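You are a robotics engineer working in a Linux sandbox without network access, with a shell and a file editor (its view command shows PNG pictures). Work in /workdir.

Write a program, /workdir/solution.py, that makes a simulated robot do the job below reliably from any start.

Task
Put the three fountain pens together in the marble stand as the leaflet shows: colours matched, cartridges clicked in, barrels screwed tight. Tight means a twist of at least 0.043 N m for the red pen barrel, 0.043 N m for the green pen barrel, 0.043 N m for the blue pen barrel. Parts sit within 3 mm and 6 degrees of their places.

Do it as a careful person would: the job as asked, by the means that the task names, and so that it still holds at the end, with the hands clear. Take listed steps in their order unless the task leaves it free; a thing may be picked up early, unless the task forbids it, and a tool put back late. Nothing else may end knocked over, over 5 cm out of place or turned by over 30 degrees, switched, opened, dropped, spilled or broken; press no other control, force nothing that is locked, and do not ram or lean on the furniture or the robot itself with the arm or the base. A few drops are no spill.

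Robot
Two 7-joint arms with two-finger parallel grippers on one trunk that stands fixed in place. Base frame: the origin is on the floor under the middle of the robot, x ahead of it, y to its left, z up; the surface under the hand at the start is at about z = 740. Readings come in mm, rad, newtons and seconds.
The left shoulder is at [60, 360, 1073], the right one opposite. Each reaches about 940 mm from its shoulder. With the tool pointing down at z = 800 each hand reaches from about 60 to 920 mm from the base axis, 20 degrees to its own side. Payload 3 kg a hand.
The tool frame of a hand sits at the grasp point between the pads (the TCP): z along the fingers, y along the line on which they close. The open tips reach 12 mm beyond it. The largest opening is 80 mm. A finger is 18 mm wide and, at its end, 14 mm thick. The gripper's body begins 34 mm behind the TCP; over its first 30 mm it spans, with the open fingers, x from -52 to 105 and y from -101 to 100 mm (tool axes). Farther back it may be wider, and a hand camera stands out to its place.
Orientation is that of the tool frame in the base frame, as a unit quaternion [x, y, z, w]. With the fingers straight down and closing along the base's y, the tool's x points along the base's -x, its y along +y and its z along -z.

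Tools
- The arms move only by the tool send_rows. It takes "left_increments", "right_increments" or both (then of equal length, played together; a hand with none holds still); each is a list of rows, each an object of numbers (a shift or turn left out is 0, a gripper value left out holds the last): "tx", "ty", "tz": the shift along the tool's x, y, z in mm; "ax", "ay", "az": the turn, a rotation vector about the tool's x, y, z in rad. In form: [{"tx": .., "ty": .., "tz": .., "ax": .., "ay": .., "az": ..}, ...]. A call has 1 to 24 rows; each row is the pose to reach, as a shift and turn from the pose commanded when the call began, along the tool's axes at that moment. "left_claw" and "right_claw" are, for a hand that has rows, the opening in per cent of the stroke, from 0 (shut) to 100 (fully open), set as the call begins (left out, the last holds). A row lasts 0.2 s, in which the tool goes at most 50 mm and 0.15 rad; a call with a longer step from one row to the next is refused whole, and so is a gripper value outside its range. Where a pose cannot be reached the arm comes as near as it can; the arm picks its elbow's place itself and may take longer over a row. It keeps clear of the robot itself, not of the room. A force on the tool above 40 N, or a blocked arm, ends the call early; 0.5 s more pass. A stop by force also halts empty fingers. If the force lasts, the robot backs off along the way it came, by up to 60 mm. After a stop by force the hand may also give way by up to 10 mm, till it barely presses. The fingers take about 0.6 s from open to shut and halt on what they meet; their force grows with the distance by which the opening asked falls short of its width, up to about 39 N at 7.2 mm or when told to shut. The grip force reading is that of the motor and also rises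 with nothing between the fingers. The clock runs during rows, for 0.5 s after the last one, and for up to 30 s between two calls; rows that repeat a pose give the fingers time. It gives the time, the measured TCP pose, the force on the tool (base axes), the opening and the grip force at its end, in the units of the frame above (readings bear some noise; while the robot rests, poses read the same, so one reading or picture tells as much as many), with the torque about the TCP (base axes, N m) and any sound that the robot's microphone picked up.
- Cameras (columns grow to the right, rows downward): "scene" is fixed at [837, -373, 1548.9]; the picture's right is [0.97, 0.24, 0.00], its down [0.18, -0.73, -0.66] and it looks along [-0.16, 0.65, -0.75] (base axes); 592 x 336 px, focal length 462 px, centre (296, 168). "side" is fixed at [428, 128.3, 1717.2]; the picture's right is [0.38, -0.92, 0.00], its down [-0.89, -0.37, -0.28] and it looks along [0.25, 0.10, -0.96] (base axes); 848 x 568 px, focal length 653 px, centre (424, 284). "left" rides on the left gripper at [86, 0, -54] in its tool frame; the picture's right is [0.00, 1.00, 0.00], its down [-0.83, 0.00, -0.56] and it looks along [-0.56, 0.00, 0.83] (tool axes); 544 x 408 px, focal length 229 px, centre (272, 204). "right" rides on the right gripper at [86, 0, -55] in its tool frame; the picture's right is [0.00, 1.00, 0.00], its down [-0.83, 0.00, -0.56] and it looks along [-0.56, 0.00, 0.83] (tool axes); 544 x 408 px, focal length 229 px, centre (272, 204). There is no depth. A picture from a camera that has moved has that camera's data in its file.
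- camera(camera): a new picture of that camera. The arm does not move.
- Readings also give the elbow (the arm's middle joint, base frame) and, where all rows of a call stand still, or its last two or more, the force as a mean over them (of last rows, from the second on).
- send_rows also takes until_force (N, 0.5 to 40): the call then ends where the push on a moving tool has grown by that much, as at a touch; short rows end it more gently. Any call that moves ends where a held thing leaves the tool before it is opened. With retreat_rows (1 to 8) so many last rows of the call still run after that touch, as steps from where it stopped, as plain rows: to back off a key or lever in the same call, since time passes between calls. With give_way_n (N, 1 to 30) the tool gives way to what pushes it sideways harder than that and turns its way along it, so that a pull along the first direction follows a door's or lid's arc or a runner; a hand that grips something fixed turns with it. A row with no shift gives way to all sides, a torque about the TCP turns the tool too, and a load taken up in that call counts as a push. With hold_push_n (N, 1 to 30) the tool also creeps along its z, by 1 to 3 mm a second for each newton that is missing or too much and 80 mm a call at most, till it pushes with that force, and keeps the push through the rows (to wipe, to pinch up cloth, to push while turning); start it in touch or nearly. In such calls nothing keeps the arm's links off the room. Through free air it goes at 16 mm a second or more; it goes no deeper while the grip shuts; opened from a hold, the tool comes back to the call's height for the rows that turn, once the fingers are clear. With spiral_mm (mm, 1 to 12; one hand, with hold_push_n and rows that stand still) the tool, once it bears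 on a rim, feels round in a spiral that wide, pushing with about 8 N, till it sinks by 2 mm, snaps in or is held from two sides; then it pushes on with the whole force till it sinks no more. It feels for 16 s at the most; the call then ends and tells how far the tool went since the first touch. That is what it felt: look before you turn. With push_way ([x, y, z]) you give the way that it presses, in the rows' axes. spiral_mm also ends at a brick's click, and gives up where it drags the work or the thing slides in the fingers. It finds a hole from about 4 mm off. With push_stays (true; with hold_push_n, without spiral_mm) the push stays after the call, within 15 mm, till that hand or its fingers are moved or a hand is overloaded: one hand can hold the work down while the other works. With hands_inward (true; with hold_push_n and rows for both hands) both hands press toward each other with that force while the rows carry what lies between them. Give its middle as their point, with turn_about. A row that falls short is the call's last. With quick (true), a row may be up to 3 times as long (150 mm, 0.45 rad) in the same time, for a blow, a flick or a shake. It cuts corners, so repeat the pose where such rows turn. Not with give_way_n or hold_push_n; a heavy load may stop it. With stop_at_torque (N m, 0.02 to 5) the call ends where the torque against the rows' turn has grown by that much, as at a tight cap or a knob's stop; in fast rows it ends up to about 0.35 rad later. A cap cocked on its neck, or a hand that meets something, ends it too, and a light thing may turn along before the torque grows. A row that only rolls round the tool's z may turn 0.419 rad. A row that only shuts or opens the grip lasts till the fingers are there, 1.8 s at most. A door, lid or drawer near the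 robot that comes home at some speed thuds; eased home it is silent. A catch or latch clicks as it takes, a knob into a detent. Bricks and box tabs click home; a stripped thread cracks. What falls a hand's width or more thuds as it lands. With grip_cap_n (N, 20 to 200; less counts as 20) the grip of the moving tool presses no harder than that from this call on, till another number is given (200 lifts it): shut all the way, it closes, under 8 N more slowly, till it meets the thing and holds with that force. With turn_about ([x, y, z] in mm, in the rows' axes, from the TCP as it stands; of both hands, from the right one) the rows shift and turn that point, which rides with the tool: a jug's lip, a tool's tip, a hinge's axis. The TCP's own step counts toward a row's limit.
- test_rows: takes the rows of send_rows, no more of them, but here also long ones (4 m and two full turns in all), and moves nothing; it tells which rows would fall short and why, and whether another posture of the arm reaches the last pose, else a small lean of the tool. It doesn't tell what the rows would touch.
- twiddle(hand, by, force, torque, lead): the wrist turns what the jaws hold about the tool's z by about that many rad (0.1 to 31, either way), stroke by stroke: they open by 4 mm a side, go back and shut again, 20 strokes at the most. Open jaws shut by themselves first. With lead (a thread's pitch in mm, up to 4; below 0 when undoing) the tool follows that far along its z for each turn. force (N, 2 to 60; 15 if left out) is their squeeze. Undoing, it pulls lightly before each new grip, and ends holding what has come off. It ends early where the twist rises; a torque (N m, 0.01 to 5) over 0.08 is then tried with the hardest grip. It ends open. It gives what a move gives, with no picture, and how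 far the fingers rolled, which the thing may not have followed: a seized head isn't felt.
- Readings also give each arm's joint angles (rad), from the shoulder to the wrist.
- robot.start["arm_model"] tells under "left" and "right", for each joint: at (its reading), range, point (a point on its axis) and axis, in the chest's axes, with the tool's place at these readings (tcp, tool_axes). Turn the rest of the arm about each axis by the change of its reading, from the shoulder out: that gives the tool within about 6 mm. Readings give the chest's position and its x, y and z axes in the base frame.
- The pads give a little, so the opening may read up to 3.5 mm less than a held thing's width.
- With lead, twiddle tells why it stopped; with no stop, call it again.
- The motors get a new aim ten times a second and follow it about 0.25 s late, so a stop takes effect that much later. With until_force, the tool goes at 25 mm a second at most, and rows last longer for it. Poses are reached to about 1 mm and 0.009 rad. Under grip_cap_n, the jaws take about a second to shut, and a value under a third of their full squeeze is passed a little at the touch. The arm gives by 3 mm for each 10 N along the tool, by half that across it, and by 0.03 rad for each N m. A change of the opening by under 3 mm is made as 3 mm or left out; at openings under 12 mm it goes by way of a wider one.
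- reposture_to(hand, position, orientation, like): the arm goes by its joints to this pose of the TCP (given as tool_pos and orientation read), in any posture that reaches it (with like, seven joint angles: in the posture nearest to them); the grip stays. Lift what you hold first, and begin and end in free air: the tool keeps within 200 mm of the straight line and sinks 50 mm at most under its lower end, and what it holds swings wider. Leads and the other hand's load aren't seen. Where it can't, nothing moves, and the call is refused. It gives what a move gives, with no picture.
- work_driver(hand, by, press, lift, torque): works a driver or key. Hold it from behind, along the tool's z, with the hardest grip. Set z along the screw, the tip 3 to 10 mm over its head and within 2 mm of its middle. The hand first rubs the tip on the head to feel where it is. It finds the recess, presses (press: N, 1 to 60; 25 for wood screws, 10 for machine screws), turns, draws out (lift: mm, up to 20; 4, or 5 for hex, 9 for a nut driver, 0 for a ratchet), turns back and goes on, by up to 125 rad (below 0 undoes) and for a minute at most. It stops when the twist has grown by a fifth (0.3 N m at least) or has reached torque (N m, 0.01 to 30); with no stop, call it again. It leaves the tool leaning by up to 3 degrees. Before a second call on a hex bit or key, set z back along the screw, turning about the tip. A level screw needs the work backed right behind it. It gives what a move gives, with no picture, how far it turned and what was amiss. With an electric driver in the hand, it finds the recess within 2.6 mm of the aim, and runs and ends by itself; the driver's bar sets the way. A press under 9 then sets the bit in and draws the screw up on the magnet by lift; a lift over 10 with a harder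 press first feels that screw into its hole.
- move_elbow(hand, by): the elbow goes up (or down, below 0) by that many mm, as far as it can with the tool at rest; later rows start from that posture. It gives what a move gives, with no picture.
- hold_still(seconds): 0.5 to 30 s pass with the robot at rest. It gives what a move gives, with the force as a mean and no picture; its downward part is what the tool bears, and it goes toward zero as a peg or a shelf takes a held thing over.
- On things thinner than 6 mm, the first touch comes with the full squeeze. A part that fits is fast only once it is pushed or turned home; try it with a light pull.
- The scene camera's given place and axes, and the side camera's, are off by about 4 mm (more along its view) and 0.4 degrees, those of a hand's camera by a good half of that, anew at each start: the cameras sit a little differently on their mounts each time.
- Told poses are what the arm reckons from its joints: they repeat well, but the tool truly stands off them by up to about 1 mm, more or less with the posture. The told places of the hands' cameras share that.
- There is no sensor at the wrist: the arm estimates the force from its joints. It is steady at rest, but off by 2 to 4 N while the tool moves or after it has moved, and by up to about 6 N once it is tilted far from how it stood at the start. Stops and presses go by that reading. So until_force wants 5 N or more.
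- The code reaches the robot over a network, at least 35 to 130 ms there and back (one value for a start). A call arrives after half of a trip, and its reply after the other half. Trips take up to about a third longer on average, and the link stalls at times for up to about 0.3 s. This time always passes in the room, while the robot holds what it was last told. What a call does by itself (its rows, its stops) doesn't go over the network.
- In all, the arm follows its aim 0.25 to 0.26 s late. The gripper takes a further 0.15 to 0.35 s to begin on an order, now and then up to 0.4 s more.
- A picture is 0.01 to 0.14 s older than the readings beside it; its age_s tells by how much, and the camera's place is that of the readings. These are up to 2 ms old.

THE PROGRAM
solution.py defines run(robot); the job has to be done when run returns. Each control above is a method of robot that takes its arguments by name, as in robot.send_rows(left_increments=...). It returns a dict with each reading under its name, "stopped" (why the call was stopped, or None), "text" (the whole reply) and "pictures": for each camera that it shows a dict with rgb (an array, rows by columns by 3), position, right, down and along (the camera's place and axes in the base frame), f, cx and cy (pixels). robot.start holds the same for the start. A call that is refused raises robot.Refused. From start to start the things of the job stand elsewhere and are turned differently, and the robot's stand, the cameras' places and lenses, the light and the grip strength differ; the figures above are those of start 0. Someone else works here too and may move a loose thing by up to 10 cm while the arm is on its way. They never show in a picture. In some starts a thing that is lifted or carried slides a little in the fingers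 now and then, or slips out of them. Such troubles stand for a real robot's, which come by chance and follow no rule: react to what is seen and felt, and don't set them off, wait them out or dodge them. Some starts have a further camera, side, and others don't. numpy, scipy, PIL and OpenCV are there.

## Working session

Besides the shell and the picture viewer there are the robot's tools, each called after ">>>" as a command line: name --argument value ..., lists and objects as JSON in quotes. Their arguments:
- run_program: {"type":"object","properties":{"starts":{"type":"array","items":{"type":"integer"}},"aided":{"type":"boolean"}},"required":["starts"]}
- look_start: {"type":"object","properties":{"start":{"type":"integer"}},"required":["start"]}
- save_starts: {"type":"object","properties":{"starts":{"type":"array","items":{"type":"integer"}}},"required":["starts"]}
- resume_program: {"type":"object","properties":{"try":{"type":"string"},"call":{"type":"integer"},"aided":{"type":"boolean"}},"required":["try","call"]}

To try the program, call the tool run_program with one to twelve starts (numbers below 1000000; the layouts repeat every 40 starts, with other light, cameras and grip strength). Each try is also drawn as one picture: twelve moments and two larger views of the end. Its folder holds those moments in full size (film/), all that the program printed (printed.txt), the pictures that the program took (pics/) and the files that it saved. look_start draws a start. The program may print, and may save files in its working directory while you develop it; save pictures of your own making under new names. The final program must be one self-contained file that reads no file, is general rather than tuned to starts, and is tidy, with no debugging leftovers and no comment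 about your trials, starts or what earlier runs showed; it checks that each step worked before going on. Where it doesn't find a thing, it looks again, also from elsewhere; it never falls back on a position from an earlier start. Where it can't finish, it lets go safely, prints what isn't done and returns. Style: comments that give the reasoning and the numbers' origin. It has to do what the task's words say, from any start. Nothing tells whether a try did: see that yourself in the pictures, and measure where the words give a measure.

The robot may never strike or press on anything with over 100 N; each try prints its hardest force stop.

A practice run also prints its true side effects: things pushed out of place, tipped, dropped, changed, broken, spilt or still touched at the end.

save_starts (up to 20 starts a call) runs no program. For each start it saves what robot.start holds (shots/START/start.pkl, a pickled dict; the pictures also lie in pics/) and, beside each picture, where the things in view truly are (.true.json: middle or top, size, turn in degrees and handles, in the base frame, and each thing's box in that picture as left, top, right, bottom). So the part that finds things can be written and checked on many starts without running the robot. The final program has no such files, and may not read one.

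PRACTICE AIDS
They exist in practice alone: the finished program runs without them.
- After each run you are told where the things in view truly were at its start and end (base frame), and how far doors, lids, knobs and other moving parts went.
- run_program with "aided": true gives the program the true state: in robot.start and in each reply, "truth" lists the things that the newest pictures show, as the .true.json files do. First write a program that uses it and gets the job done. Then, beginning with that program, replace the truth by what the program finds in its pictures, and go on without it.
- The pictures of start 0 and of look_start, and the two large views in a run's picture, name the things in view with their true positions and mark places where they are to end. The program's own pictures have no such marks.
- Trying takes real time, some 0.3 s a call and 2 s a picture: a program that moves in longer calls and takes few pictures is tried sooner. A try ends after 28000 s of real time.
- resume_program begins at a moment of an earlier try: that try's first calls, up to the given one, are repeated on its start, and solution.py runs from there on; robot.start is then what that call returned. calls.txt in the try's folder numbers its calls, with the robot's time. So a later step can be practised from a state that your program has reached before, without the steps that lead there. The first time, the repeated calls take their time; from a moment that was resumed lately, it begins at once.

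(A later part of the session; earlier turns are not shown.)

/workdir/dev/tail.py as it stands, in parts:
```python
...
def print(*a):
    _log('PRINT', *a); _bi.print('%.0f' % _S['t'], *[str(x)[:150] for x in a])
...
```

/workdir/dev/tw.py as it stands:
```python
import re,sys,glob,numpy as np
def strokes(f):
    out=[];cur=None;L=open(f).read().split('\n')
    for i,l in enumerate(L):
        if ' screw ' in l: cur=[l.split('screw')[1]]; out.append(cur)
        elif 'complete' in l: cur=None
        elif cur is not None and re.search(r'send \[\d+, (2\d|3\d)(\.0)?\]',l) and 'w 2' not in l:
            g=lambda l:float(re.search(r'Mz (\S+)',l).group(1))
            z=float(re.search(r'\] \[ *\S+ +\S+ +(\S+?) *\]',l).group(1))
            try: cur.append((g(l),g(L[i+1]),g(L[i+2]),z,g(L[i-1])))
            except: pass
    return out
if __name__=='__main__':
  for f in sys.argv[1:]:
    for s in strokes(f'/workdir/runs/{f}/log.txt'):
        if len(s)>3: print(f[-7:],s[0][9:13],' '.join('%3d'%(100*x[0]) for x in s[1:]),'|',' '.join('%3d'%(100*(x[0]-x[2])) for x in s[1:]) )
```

```bash
cd /workdir/dev; cat > t.py <<'E'
from tw import *
A={k:[] for k in('free','stop20','stop26')}
for f in glob.glob('/workdir/runs/020*/log.txt'):
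    for s in strokes(f):
        x=np.array(s[1:]); n=len(x)
        if n not in(11,12,13,15): continue
        k=int(np.ceil(n*4/5.4))
        base=x[:k-1,0].mean()
        A['free']+=list(x[:k-1,0]-base); A['stop20']+=list(x[k:-2,0]-base); A['stop26']+=list(x[-2:,0]-base)
for k,v in A.items(): print(k,len(v),'%.3f +- %.3f sd %.3f'%(np.mean(v),np.std(v)/len(v)**.5,np.std(v)))
E
python3 t.py; cd ..; grep -n "screw " runs/020_start3/log.txt | head -2; grep -E "^ *[0-9.]+ #[0-9]+ +l send \[16, 2" runs/020_start3/log.txt | head -11 | cut -c1-45 | tail -4; grep -n "send_rows" runs/020_start3/calls.txt | awk '$2>495 && $2<520'; grep -h "WATCH CHANGE" runs/020_*/log.txt | grep -v cartridge | cut -c1-130; grep -h " gap " runs/020_*/log.txt | awk '{print $5}' | tr '\n' ' '
```

```text
free 175 -0.000 +- 0.005 sd 0.072
stop20 3 -0.069 +- 0.037 sd 0.064
stop26 42 0.059 +- 0.012 sd 0.076
388: 391.2 #326 screw [barrel, blue]
494: 562.7 #411 screw [barrel, green]
 489.1 #369       l send [16, 20] [823.2 338.
 501.2 #374       l send [16, 20] [823.  337.
 513.3 #379       l send [16, 26] [822.6 337.
 525.6 #384       l send [16, 26] [823.6 337.
373:373 497.4 s send_rows
374:374 501.2 s send_rows
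375:375 502.0 s send_rows
376:376 503.6 s send_rows
378:378 509.5 s send_rows
379:379 513.3 s send_rows
380:380 514.1 s send_rows
381:381 515.7 s send_rows
  94.2 #74    WATCH CHANGE left red section [ 2.1 -0.8 18.6] prior [ 0.5  0.  19.8] tilt 0 exp 0
 174.7 #148    WATCH CHANGE left green section [ 1.9 -1.5 19.1] prior [ 0.1 -0.  19.2] tilt 0 exp 0
 462.1 #354    WATCH CHANGE left red barrel [ 7.3 -0.4 28.2] prior [ 4.9  0.  28. ] tilt 8 exp 0
 462.9 #356    WATCH CHANGE left red barrel [ 7.2 -0.5 28.1] prior [ 4.9  0.  28. ] tilt 8 exp 0
 463.8 #358    WATCH CHANGE left red barrel [ 7.1 -0.1 27.4] prior [ 4.9  0.  28. ] tilt 7 exp 0
 464.6 #360    WATCH CHANGE left red barrel [ 7.1 -1.1 27.4] prior [ 4.9  0.  28. ] tilt 7 exp 0
 465.5 #362    WATCH CHANGE left red barrel [ 7.1 -1.1 27.4] prior [ 4.9  0.  28. ] tilt 7 exp 0
 466.4 #364    WATCH CHANGE left red barrel [ 7.4 -0.8 28.4] prior [ 4.9  0.  28. ] tilt 7 exp 0
 467.7 #366    WATCH CHANGE left red barrel [ 7.1 -0.7 28.3] prior [ 4.9  0.  28. ] tilt 13 exp 6
 469.8 #368    WATCH CHANGE left red barrel [ 6.6 -0.9 28.4] prior [ 4.9  0.  28. ] tilt 19 exp 12
 472.2 #371    WATCH CHANGE left red barrel [ 7.8 -0.2 28.4] prior [ 4.9  0.  28. ] tilt 19 exp 12
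 474.5 #374    WATCH CHANGE left red barrel [ 6.6 -0.3 28.2] prior [ 4.9  0.  28. ] tilt 19 exp 12
 476.6 #376    WATCH CHANGE left red barrel [ 6.6 -0.4 28. ] prior [ 4.9  0.  28. ] tilt 19 exp 12
 481.3 #379    WATCH CHANGE left red barrel [ 7.  -0.7 28.2] prior [ 4.9  0.  28. ] tilt 7 exp 0
 482.8 #382    WATCH CHANGE left red barrel [ 6.8 -0.7 27.9] prior [ 4.9  0.  28. ] tilt 7 exp 0
 485.2 #385    WATCH CHANGE left red barrel [ 7.1 -0.5 27.5] prior [ 4.9  0.  28. ] tilt 6 exp 1
 495.4 #387    WATCH CHANGE left red barrel [ 6.7 -0.6 28.4] prior [ 4.9  0.  28. ] tilt 6 exp 1
 496.2 #389    WATCH CHANGE left red barrel [ 6.7 -0.6 28.4] prior [ 4.9  0.  28. ] tilt 6 exp 1
 497.3 #391    WATCH CHANGE left red barrel [ 7.4 -0.6 27.9] prior [ 4.9  0.  28. ] tilt 6 exp 1
 498.2 #393    WATCH CHANGE left red barrel [ 7.4 -0.6 27.9] prior [ 4.9  0.  28. ] tilt 6 exp 1
 499.0 #395    WATCH CHANGE left red barrel [ 7.4 -0.6 27.9] prior [ 4.9  0.  28. ] tilt 6 exp 1
 500.6 #397    WATCH CHANGE left red barrel [ 6.9 -0.2 28.2] prior [ 4.9  0.  28. ] tilt 13 exp 6
 502.1 #399    WATCH CHANGE left red barrel [ 6.8 -0.2 27.8] prior [ 4.9  0.  28. ] tilt 19 exp 12
 504.4 #402    WATCH CHANGE left red barrel [ 8.3 -0.2 28.5] prior [ 4.9  0.  28. ] tilt 19 exp 12
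 506.7 #405    WATCH CHANGE left red barrel [ 6.6 -0.3 28.1] prior [ 4.9  0.  28. ] tilt 19 exp 12
 508.9 #407    WATCH CHANGE left red barrel [ 6.4  0.  28.2] prior [ 4.9  0.  28. ] tilt 19 exp 12
 512.8 #410    WATCH CHANGE left red barrel [ 7.3 -0.2 27.6] prior [ 4.9  0.  28. ] tilt 7 exp 0
 514.3 #413    WATCH CHANGE left red barrel [ 6.7 -0.8 28. ] prior [ 4.9  0.  28. ] tilt 6 exp 1
 516.7 #416    WATCH CHANGE left red barrel [ 6.6 -0.1 27.4] prior [ 4.9  0.  28. ] tilt 6 exp 1
 522.9 #418    WATCH CHANGE left red barrel [ 7.6 -0.8 28.3] prior [ 4.9  0.  28. ] tilt 6 exp 1
 523.8 #420    WATCH CHANGE left red barrel [ 7.6 -0.7 28.3] prior [ 4.9  0.  28. ] tilt 6 exp 1
 524.9 #422    WATCH CHANGE left red barrel [ 6.6  0.4 28.2] prior [ 4.9  0.  28. ] tilt 6 exp 1
 525.7 #424    WATCH CHANGE left red barrel [ 6.6 -0.6 28.2] prior [ 4.9  0.  28. ] tilt 6 exp 1
 526.7 #426    WATCH CHANGE left red barrel [ 6.6 -0.6 28.2] prior [ 4.9  0.  28. ] tilt 6 exp 1
 528.9 #428    WATCH CHANGE left red barrel [ 7.4 -0.7 28. ] prior [ 4.9  0.  28. ] tilt 13 exp 6
 530.2 #430    WATCH CHANGE left red barrel [ 7.4 -0.8 27.7] prior [ 4.9  0.  28. ] tilt 19 exp 12
 532.5 #433    WATCH CHANGE left red barrel [ 7.4  0.  27.7] prior [ 4.9  0.  28. ] tilt 19 exp 12
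 535.5 #436    WATCH CHANGE left red barrel [ 6.7 -0.9 27.5] prior [ 4.9  0.  28. ] tilt 19 exp 12
 537.7 #438    WATCH CHANGE left red barrel [ 6.2 -0.8 28.2] prior [ 4.9  0.  28. ] tilt 19 exp 12
 541.7 #441    WATCH CHANGE left red barrel [ 7.8 -0.4 28.4] prior [ 4.9  0.  28. ] tilt 7 exp 0
 543.2 #444    WATCH CHANGE left red barrel [ 7.2 -0.1 27.6] prior [ 4.9  0.  28. ] tilt 6 exp 1
 545.6 #447    WATCH CHANGE left red barrel [ 6.9 -0.9 28.1] prior [ 4.9  0.  28. ] tilt 6 exp 1
 134.4 #110    WATCH CHANGE left green section [ 4.8 -0.4  9.3] prior [ 9.4 -0.   7.2] tilt 0 exp 0
 235.4 #218    WATCH CHANGE right red section [-1.6  0.2 18.6] prior [ 0.4 -0.  19.9] tilt 0 exp 0
 378.9 #322    WATCH CHANGE right blue barrel [-0.5 -1.  26.6] prior [-0.2 -0.  28.4] tilt 0 exp 0
 124.0 #99    WATCH CHANGE left blue section [ 4.3  1.2 22.9] prior [ 3.5 -0.  21. ] tilt 0 exp 0
 227.3 #195    WATCH CHANGE left red section [10.9  0.   0. ] prior [10.  -0.   2.9] tilt 0 exp 0
-1.04 0.88 2.22 2.00 2.80 1.71 -0.99 2.59 1.80 3.54 4.19 0.87 1.59 1.78 1.06 3.02 2.56 2.01 1.88 1.44 1.50 1.04 1.50 1.94 1.12 1.36 
```

```bash
cd /workdir; cat > solution.py <<'E'
import numpy as np
def run(robot):
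    def rows(a): return [{'az':float(x)} for x in a]
    def m(r): return '%.3f/%.0f'%(r['left_moment'][2],r['left_force'][2])
    first=True
    for F in (30,20,10,30,20,10,30,30):
        robot.send_rows(left_increments=rows([0]),left_claw=0)
        z0=robot.hold_still(seconds=4)
        r=robot.send_rows(left_increments=rows([0]*4+[.2,.4,.6,.8]+[.8]*4),hold_push_n=F,push_stays=True)
        a=robot.hold_still(seconds=1); b=robot.hold_still(seconds=4); c=robot.hold_still(seconds=4)
        if first: print(r['text'][-420:]); print(b['text'][-300:]); first=False
        zz=c['left_tool_pos'][2]
        robot.send_rows(left_increments=[{'tz':-0.55*F}],left_claw=32)
        d=robot.hold_still(seconds=4); e=robot.hold_still(seconds=4)
        print(F,'shut',m(z0),'end',m(r),'still',m(a),m(b),m(c),'open',m(d),m(e),'z',zz,e['left_tool_pos'][2])
        robot.send_rows(left_increments=[{'az':-.2*i,'tz':float(e['left_tool_pos'][2]-890.6)} for i in (1,2,3,4)])
E
```

```text
(no output)
```

>>> resume_program --try "020_start3" --call 377

```text
start 3: the program crashed; ended at 538 s after 10 calls; force stops 0; side effects: none; picture: runs/021_start3/film.png
truly, at the start (base frame, mm): marble pen stand middle [800.0, 274.0, 771.0], turned 71.0 degrees; red nib section middle [663.0, 354.0, 761.0], turned -97.0 degrees; green nib section middle [675.0, 453.0, 761.0], turned -97.0 degrees; blue nib section middle [669.0, 403.0, 761.0], turned -97.0 degrees; red ink cartridge middle [586.0, 182.0, 775.0], turned 169.0 degrees; red pen barrel middle [625.0, 124.0, 805.0], turned 169.0 degrees; green ink cartridge middle [576.0, 133.0, 775.0], turned 169.0 degrees; green pen barrel middle [644.0, 222.0, 805.0], turned 169.0 degrees; blue ink cartridge middle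 [595.0, 231.0, 775.0], turned 169.0 degrees; blue pen barrel middle [635.0, 173.0, 805.0], turned 169.0 degrees; shop door lever middle [389.0, 622.0, 1021.0], turned to -0.0 degrees (shut 0.0, open 40.0); dispenser cheek middle [705.0, -115.0, 766.0], turned -83.0 degrees; dispenser cheek middle [670.0, -175.0, 766.0], turned -97.0 degrees; shop door middle [100.0, 622.0, 999.0], turned to 0.0 degrees (shut 0.0, open 100.0); tape rail middle [800.0, -150.0, 752.0], turned -95.0 degrees; peg block middle [610.0, 178.0, 759.0], turned -101.0 degrees
truly, at the end (base frame, mm): marble pen stand middle [800.0, 274.0, 771.0], turned 71.0 degrees; red nib section middle [778.0, 209.0, 797.0], turned -86.0 degrees; green nib section middle [800.0, 274.0, 797.0], turned -102.0 degrees; blue nib section middle [823.0, 338.0, 797.0], turned 78.0 degrees; red ink cartridge middle [778.0, 209.0, 846.0], turned -170.0 degrees; red pen barrel middle [625.0, 124.0, 805.0], turned 169.0 degrees; green ink cartridge middle [800.0, 274.0, 846.0], turned 167.0 degrees; green pen barrel middle [645.0, 222.0, 805.0], turned 169.0 degrees; blue ink cartridge middle [823.0, 338.0, 846.0], turned 33.0 degrees; blue pen barrel middle [823.0, 338.0, 860.0], turned -70.0 degrees; leaflet middle [977.0, 200.0, 873.0], turned -90.0 degrees; pen rest middle [678.0, 403.0, 749.0], turned -97.0 degrees; peg block middle [610.0, 178.0, 759.0], turned -101.0 degrees; tape spindle middle [670.0, -370.0, 809.0], turned -180.0 degrees; dispenser cheek middle [670.0, -175.0, 766.0], turned -97.0 degrees; spindle knob middle [670.0, -270.0, 756.0], turned -180.0 degrees
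truly, parts that move: shop door lever turns from 0 (shut) to 40 (open) degrees: -0 at the start, -0 to -0 on the way, -0 at the end; shop door turns from 0 (shut) to 100 (open) degrees: 0 at the start, 0 to 0 on the way, 0 at the end
[1.3, 0.7, -0.2]
right_mean force: [1.2, 0.67, -0.25]
right_moment: [-0.18, 0.07, -0.02]
right_grip_width: 25.9
right_grip_force: 0.1
right_joint angles: [0.134, -0.599, 0.209, 2.601, 0.127, 1.133, 0.251]
right_elbow: [-53.0, -358.2, 1380.1]
left joints allow a turn about the tool's z of: [5.061, -1.222]
chest position: [-0.9, -0.3, 1073.1]
chest axes: [[1.0, 0.0, 0.0009], [0.0, 1.0, 0.0003], [-0.0009, -0.0003, 1.0]]
ght_moment: [-0.16, 0.05, -0.01]
right_grip_width: 25.9
right_grip_force: 0.0
right_joint angles: [0.134, -0.599, 0.209, 2.601, 0.127, 1.133, 0.251]
right_elbow: [-53.0, -358.2, 1380.1]
chest position: [-0.9, -0.3, 1073.1]
chest axes: [[1.0, 0.0, 0.0009], [0.0, 1.0, 0.0003], [-0.0009, -0.0003, 1.0]]
30 shut -0.040/0 end 0.090/30 still 0.080/30 0.070/30 0.100/29 open 0.090/-2 0.080/-2 z 888.0 884.5
Traceback (most recent call last):
  File "solution.py", line 16, in run
    robot.send_rows(left_increments=[{'az':-.2*i,'tz':float(e['left_tool_pos'][2]-890.6)} for i in (1,2,3,4)])
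    ~~~~~~~~~~~~~~~^^^^^^^^^^^^^^^^^^^^^^^^^^^^^^^^^^^^^^^^^^^^^^^^^^^^^^^^^^^^^^^^^^^^^^^^^^^^^^^^^^^^^^^^^^^
Refused: row 1 steps farther than a row can; nothing moved
```

```bash
cd /workdir; cat > solution.py <<'E'
import numpy as np
def run(robot):
    def rows(a): return [{'az':float(x)} for x in a]
    A={}
    for F in (30,0,15,30,0,15)*3:
        if F: robot.send_rows(left_increments=rows([0]),left_claw=0)
        for i in range(10):
            k=dict(hold_push_n=F,push_stays=True) if F else {}
            r=robot.send_rows(left_increments=rows([0]*(4 if i==0 else 0)+[.15,.3]),**k)
            A.setdefault(F,[]).append(r['left_moment'][2])
        z=r['left_tool_pos'][2]
        if F:
            r=robot.send_rows(left_increments=[{'tz':-0.55*F}])
            r=robot.send_rows(left_increments=[{}],left_claw=32)
        r=robot.send_rows(left_increments=[{'tz':float(r['left_tool_pos'][2]-890.6)}])
        r=robot.send_rows(left_increments=rows(-.3*np.arange(1,11)))
        r=robot.reposture_to(hand='left',position=robot.start['left_tool_pos'],orientation=robot.start['left_orientation'],like=robot.start['left_joint angles'])
        print(F,z,np.round(np.array(A[F][-10:])*100).astype(int))
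    for F,v in A.items(): print(F,len(v),'%.3f +- %.3f'%(np.mean(v),np.std(v)/len(v)**.5))
E
```

```text
(no output)
```

>>> resume_program --try "020_start3" --call 377

```text
start 3: the program ran to its end; ended at 820 s after 270 calls; force stops 0; side effects: none; picture: runs/022_start3/film.png
truly, at the start (base frame, mm): marble pen stand middle [800.0, 274.0, 771.0], turned 71.0 degrees; red nib section middle [663.0, 354.0, 761.0], turned -97.0 degrees; green nib section middle [675.0, 453.0, 761.0], turned -97.0 degrees; blue nib section middle [669.0, 403.0, 761.0], turned -97.0 degrees; red ink cartridge middle [586.0, 182.0, 775.0], turned 169.0 degrees; red pen barrel middle [625.0, 124.0, 805.0], turned 169.0 degrees; green ink cartridge middle [576.0, 133.0, 775.0], turned 169.0 degrees; green pen barrel middle [644.0, 222.0, 805.0], turned 169.0 degrees; blue ink cartridge middle [595.0, 231.0, 775.0], turned 169.0 degrees; blue pen barrel middle [635.0, 173.0, 805.0], turned 169.0 degrees; shop door lever middle [389.0, 622.0, 1021.0], turned to -0.0 degrees (shut 0.0, open 40.0); dispenser cheek middle [705.0, -115.0, 766.0], turned -83.0 degrees; dispenser cheek middle [670.0, -175.0, 766.0], turned -97.0 degrees; shop door middle [100.0, 622.0, 999.0], turned to 0.0 degrees (shut 0.0, open 100.0); tape rail middle [800.0, -150.0, 752.0], turned -95.0 degrees; peg block middle [610.0, 178.0, 759.0], turned -101.0 degrees
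truly, at the end (base frame, mm): marble pen stand middle [801.0, 274.0, 771.0], turned 71.0 degrees; red nib section middle [779.0, 209.0, 797.0], turned -87.0 degrees; green nib section middle [801.0, 273.0, 797.0], turned -102.0 degrees; blue nib section middle [823.0, 338.0, 797.0], turned 16.0 degrees; red ink cartridge middle [779.0, 209.0, 846.0], turned -171.0 degrees; red pen barrel middle [625.0, 124.0, 805.0], turned 169.0 degrees; green ink cartridge middle [801.0, 273.0, 846.0], turned 167.0 degrees; green pen barrel middle [645.0, 222.0, 805.0], turned 169.0 degrees; blue pen barrel middle [823.0, 338.0, 860.0], turned -132.0 degrees; leaflet middle [977.0, 200.0, 873.0], turned -90.0 degrees; pen rest middle [678.0, 403.0, 749.0], turned -97.0 degrees; peg block middle [610.0, 178.0, 759.0], turned -101.0 degrees; tape spindle middle [670.0, -370.0, 809.0], turned -180.0 degrees; dispenser cheek middle [670.0, -175.0, 766.0], turned -97.0 degrees; spindle knob middle [670.0, -270.0, 756.0], turned -180.0 degrees
truly, parts that move: shop door lever turns from 0 (shut) to 40 (open) degrees: -0 at the start, -0 to -0 on the way, -0 at the end; shop door turns from 0 (shut) to 100 (open) degrees: 0 at the start, 0 to 0 on the way, 0 at the end
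30 881.8 [12 19 23 14  1  4  9 10  0 12]
0 890.7 [19  6 -5  9 13 11  2  8 19 17]
15 889.0 [10 14 11 17 14 15  5  1 20  8]
30 881.9 [23 17 13  3 29 12  2 23 10 15]
0 890.4 [ 0  8  1  4 -1 17  4 22  4  1]
15 888.8 [23 18 11 13 -2 16  2  3 18 -7]
30 877.2 [15 14  2 21 14 19 13 19 16 11]
0 890.8 [13 -6  8  4  5  6  7  7 10 13]
15 889.9 [ 6  4 -4  8  4  9  4 16  8  7]
30 876.5 [-1  2 11 14 16  5 23  6 19 15]
0 890.7 [ 4  8  7  6  4 13  9  7 11  6]
15 890.0 [ 0 11  6  8 16 11 -2  9  6 17]
30 888.3 [28 19 13 17 19 16  4 14 27 17]
0 890.2 [ 2 11  6  3  7  7  7  9  8 14]
15 889.2 [ 3 11  2 21  6  0  9 15 14  3]
30 879.7 [12 15  7 19 11 18  3  9 10 16]
0 890.2 [-3 18  2  1  3 21  5  9 13 10]
15 888.7 [ 1 11 20 25 11  2  3  2 11  7]
30 60 0.133 +- 0.009
0 60 0.076 +- 0.008
15 60 0.089 +- 0.009
```

```bash
cd /workdir; cat > solution.py <<'E'
import numpy as np
from scipy.spatial.transform import Rotation as R
def run(robot):
    def rows(a): return [{'az':float(x)} for x in a]
    def truth():
        T={t['name']:t for t in robot.camera(camera='scene')['truth']}
        T.update({t['name']:t for t in robot.camera(camera='left')['truth']})
        b,s,m=T['blue pen barrel'],T.get('blue nib section',{'yaw':np.nan}),T['marble pen stand']
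        return 'rel %.0f tilt %s z %s stand %s %s'%((b['yaw']-s['yaw']+180)%360-180,b['tilt'],b['centre'][2],m['centre'],m['tilt'])
    def shift(r,v):
        return dict(zip(('tx','ty','tz'),map(float,R.from_quat(r['left_orientation']).inv().apply(v))))
    u=np.array([-.326,-.946,0]); A={}
    print(truth())
    for d in (0,2,4,6,8,0,2,4,6,8):
        F=22
        r=robot.send_rows(left_increments=rows([0]),left_claw=0)
        r=robot.send_rows(left_increments=[{}]*3+[shift(r,u*d*t) for t in (.3,.6,1)],hold_push_n=F,push_stays=True)
        M=[];H=[]
        for i in range(12):
            r=robot.send_rows(left_increments=rows([.13,.26]),hold_push_n=F,push_stays=True)
            M.append(r['left_moment'][2]); H.append(-u@r['left_force'])
        t=truth(); p=np.array(r['left_tool_pos'])-robot.start['left_tool_pos']
        r=robot.send_rows(left_increments=[shift(r,-u*d),shift(r,-u*d+[0,0,.55*F])])
        r=robot.send_rows(left_increments=[{}],left_claw=32)
        r=robot.send_rows(left_increments=[{'tz':float(r['left_tool_pos'][2]-890.6)}])
        r=robot.send_rows(left_increments=rows(-.3*np.arange(1,11)))
        r=robot.reposture_to(hand='left',position=robot.start['left_tool_pos'],orientation=robot.start['left_orientation'],like=robot.start['left_joint angles'])
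        print(d,'M %.3f'%(np.mean(M)-.076),'H',np.round(H[::3]),p.round(1),t,'|',truth()[:22])
E
```

```text
(no output)
```

>>> resume_program --try "020_start3" --call 377 --aided true

```text
start 3: the program ran to its end; ended at 731 s after 232 calls; force stops 0; side effects: none; picture: runs/023_start3/film.png
truly, at the start (base frame, mm): marble pen stand middle [800.0, 274.0, 771.0], turned 71.0 degrees; red nib section middle [663.0, 354.0, 761.0], turned -97.0 degrees; green nib section middle [675.0, 453.0, 761.0], turned -97.0 degrees; blue nib section middle [669.0, 403.0, 761.0], turned -97.0 degrees; red ink cartridge middle [586.0, 182.0, 775.0], turned 169.0 degrees; red pen barrel middle [625.0, 124.0, 805.0], turned 169.0 degrees; green ink cartridge middle [576.0, 133.0, 775.0], turned 169.0 degrees; green pen barrel middle [644.0, 222.0, 805.0], turned 169.0 degrees; blue ink cartridge middle [595.0, 231.0, 775.0], turned 169.0 degrees; blue pen barrel middle [635.0, 173.0, 805.0], turned 169.0 degrees; shop door lever middle [389.0, 622.0, 1021.0], turned to -0.0 degrees (shut 0.0, open 40.0); dispenser cheek middle [705.0, -115.0, 766.0], turned -83.0 degrees; dispenser cheek middle [670.0, -175.0, 766.0], turned -97.0 degrees; shop door middle [100.0, 622.0, 999.0], turned to 0.0 degrees (shut 0.0, open 100.0); tape rail middle [800.0, -150.0, 752.0], turned -95.0 degrees; peg block middle [610.0, 178.0, 759.0], turned -101.0 degrees
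truly, at the end (base frame, mm): marble pen stand middle [801.0, 273.0, 771.0], turned 71.0 degrees; red nib section middle [778.0, 209.0, 797.0], turned -83.0 degrees; green nib section middle [800.0, 273.0, 797.0], turned -103.0 degrees; blue nib section middle [823.0, 337.0, 797.0], turned -175.0 degrees; red ink cartridge middle [778.0, 209.0, 846.0], turned -167.0 degrees; red pen barrel middle [625.0, 124.0, 805.0], turned 169.0 degrees; green ink cartridge middle [800.0, 273.0, 846.0], turned 166.0 degrees; green pen barrel middle [645.0, 222.0, 805.0], turned 169.0 degrees; blue pen barrel middle [823.0, 337.0, 860.0], turned 36.0 degrees; leaflet middle [977.0, 200.0, 873.0], turned -90.0 degrees; pen rest middle [678.0, 403.0, 749.0], turned -97.0 degrees; peg block middle [610.0, 178.0, 759.0], turned -101.0 degrees; tape spindle middle [670.0, -370.0, 809.0], turned -180.0 degrees; dispenser cheek middle [670.0, -175.0, 766.0], turned -97.0 degrees; spindle knob middle [670.0, -270.0, 756.0], turned -180.0 degrees
truly, parts that move: shop door lever turns from 0 (shut) to 40 (open) degrees: -0 at the start, -0 to -0 on the way, -0 at the end; shop door turns from 0 (shut) to 100 (open) degrees: 0 at the start, 0 to 0 on the way, 0 at the end
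rel -148 tilt 0 z 860.0 stand [800.0, 274.0, 771.0] 0
0 M 0.027 H [ 1. -1. -1. -2.] [ 1.5 -0.7 -1.9] rel -148 tilt 2 z 860.0 stand [800.0, 274.0, 771.0] 0 | rel -148 tilt 0 z 860.
2 M -0.000 H [ 1.  0.  0. -0.] [ 1.2 -2.8 -1.8] rel -149 tilt 3 z 860.0 stand [800.0, 274.0, 771.0] 0 | rel -149 tilt 0 z 860.
4 M 0.017 H [1. 1. 3. 1.] [ 0.8 -4.2 -1.9] rel -149 tilt 3 z 860.0 stand [801.0, 274.0, 771.0] 0 | rel -148 tilt 0 z 860.
6 M 0.044 H [-1.  1.  3.  1.] [ 0.6 -5.9 -1.8] rel -148 tilt 4 z 860.0 stand [801.0, 274.0, 771.0] 0 | rel -148 tilt 0 z 860.
8 M 0.057 H [-1.  1.  3.  2.] [ 0.5 -7.6 -2. ] rel -148 tilt 5 z 860.0 stand [801.0, 273.0, 771.0] 0 | rel -149 tilt 0 z 860.
0 M 0.037 H [-1.  1.  2. -1.] [ 1.4 -1.  -2. ] rel -149 tilt 1 z 860.0 stand [801.0, 273.0, 771.0] 0 | rel -148 tilt 0 z 860.
2 M 0.057 H [-0. -1.  1. -1.] [ 1.4 -2.4 -1.8] rel -148 tilt 3 z 860.0 stand [801.0, 273.0, 771.0] 0 | rel -148 tilt 0 z 860.
4 M 0.017 H [-1.  2.  1. -0.] [ 1.6 -4.5 -3.8] rel -149 tilt 4 z 860.0 stand [801.0, 273.0, 771.0] 0 | rel -148 tilt 0 z 860.
6 M 0.046 H [0. 2. 3. 3.] [ 0.7 -5.6 -1.9] rel -149 tilt 4 z 860.0 stand [801.0, 273.0, 771.0] 0 | rel -149 tilt 0 z 860.
8 M 0.061 H [1. 1. 3. 2.] [ 0.5 -7.9 -2.3] rel -148 tilt 6 z 860.0 stand [801.0, 273.0, 771.0] 0 | rel -149 tilt 0 z 860.
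```

```bash
cd /workdir; ls; ls src dev runs; wc -l src/*; cat dev/build.sh
```

```text
dev
final.py
pics
runs
shots
solution.py
src
src_v1
src_v2
start0
dev:
a.png
build.sh
cal.pkl
col.py
common.py
data.py
ed.py
ev.py
hold.py
kin.py
lay.py
lay2.py
lib0.py
m.png
m0.png
m1.png
mont.py
ortho.py
s1.txt
s2.txt
shape.py
shape2.py
sim.py
sim_all.txt
t.py
t.txt
tail.py
tw.py
vt.py
vv.py
watch.py

runs:
003_start1
004_start1
005_start1
006_start1
007_start1
008_start1
009_start1
010_start1
011_start1
012_start1
013_start1
014_start40
014_start42
014_start44
014_start47
014_start49
014_start53
014_start57
014_start63
014_start68
014_start73
015_start13
016_start0
016_start1
017_start1
017_start2
017_start3
017_start4
018_start1
019_start0
019_start1
019_start10
019_start11
019_start12
019_start13
019_start14
019_start3
019_start4
019_start5
019_start6
019_start8
020_start0
020_start1
020_start12
020_start23
020_start25
020_start3
020_start4
020_start6
020_start7
020_start9
021_start3
022_start3
023_start3

src:
a_head.py
b_kit.py
c_vision.py
d_arm.py
e_scene.py
f_job.py
  106 src/a_head.py
  100 src/b_kit.py
  238 src/c_vision.py
  248 src/d_arm.py
  309 src/e_scene.py
  457 src/f_job.py
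 1458 total
cd /workdir; cat src/*.py > final.py; if [ "$1" = final ]; then cp final.py solution.py; else cat final.py dev/tail.py $1 > solution.py; fi; python3 -c "import ast;ast.parse(open('/workdir/solution.py').read())"; wc -l final.py
```

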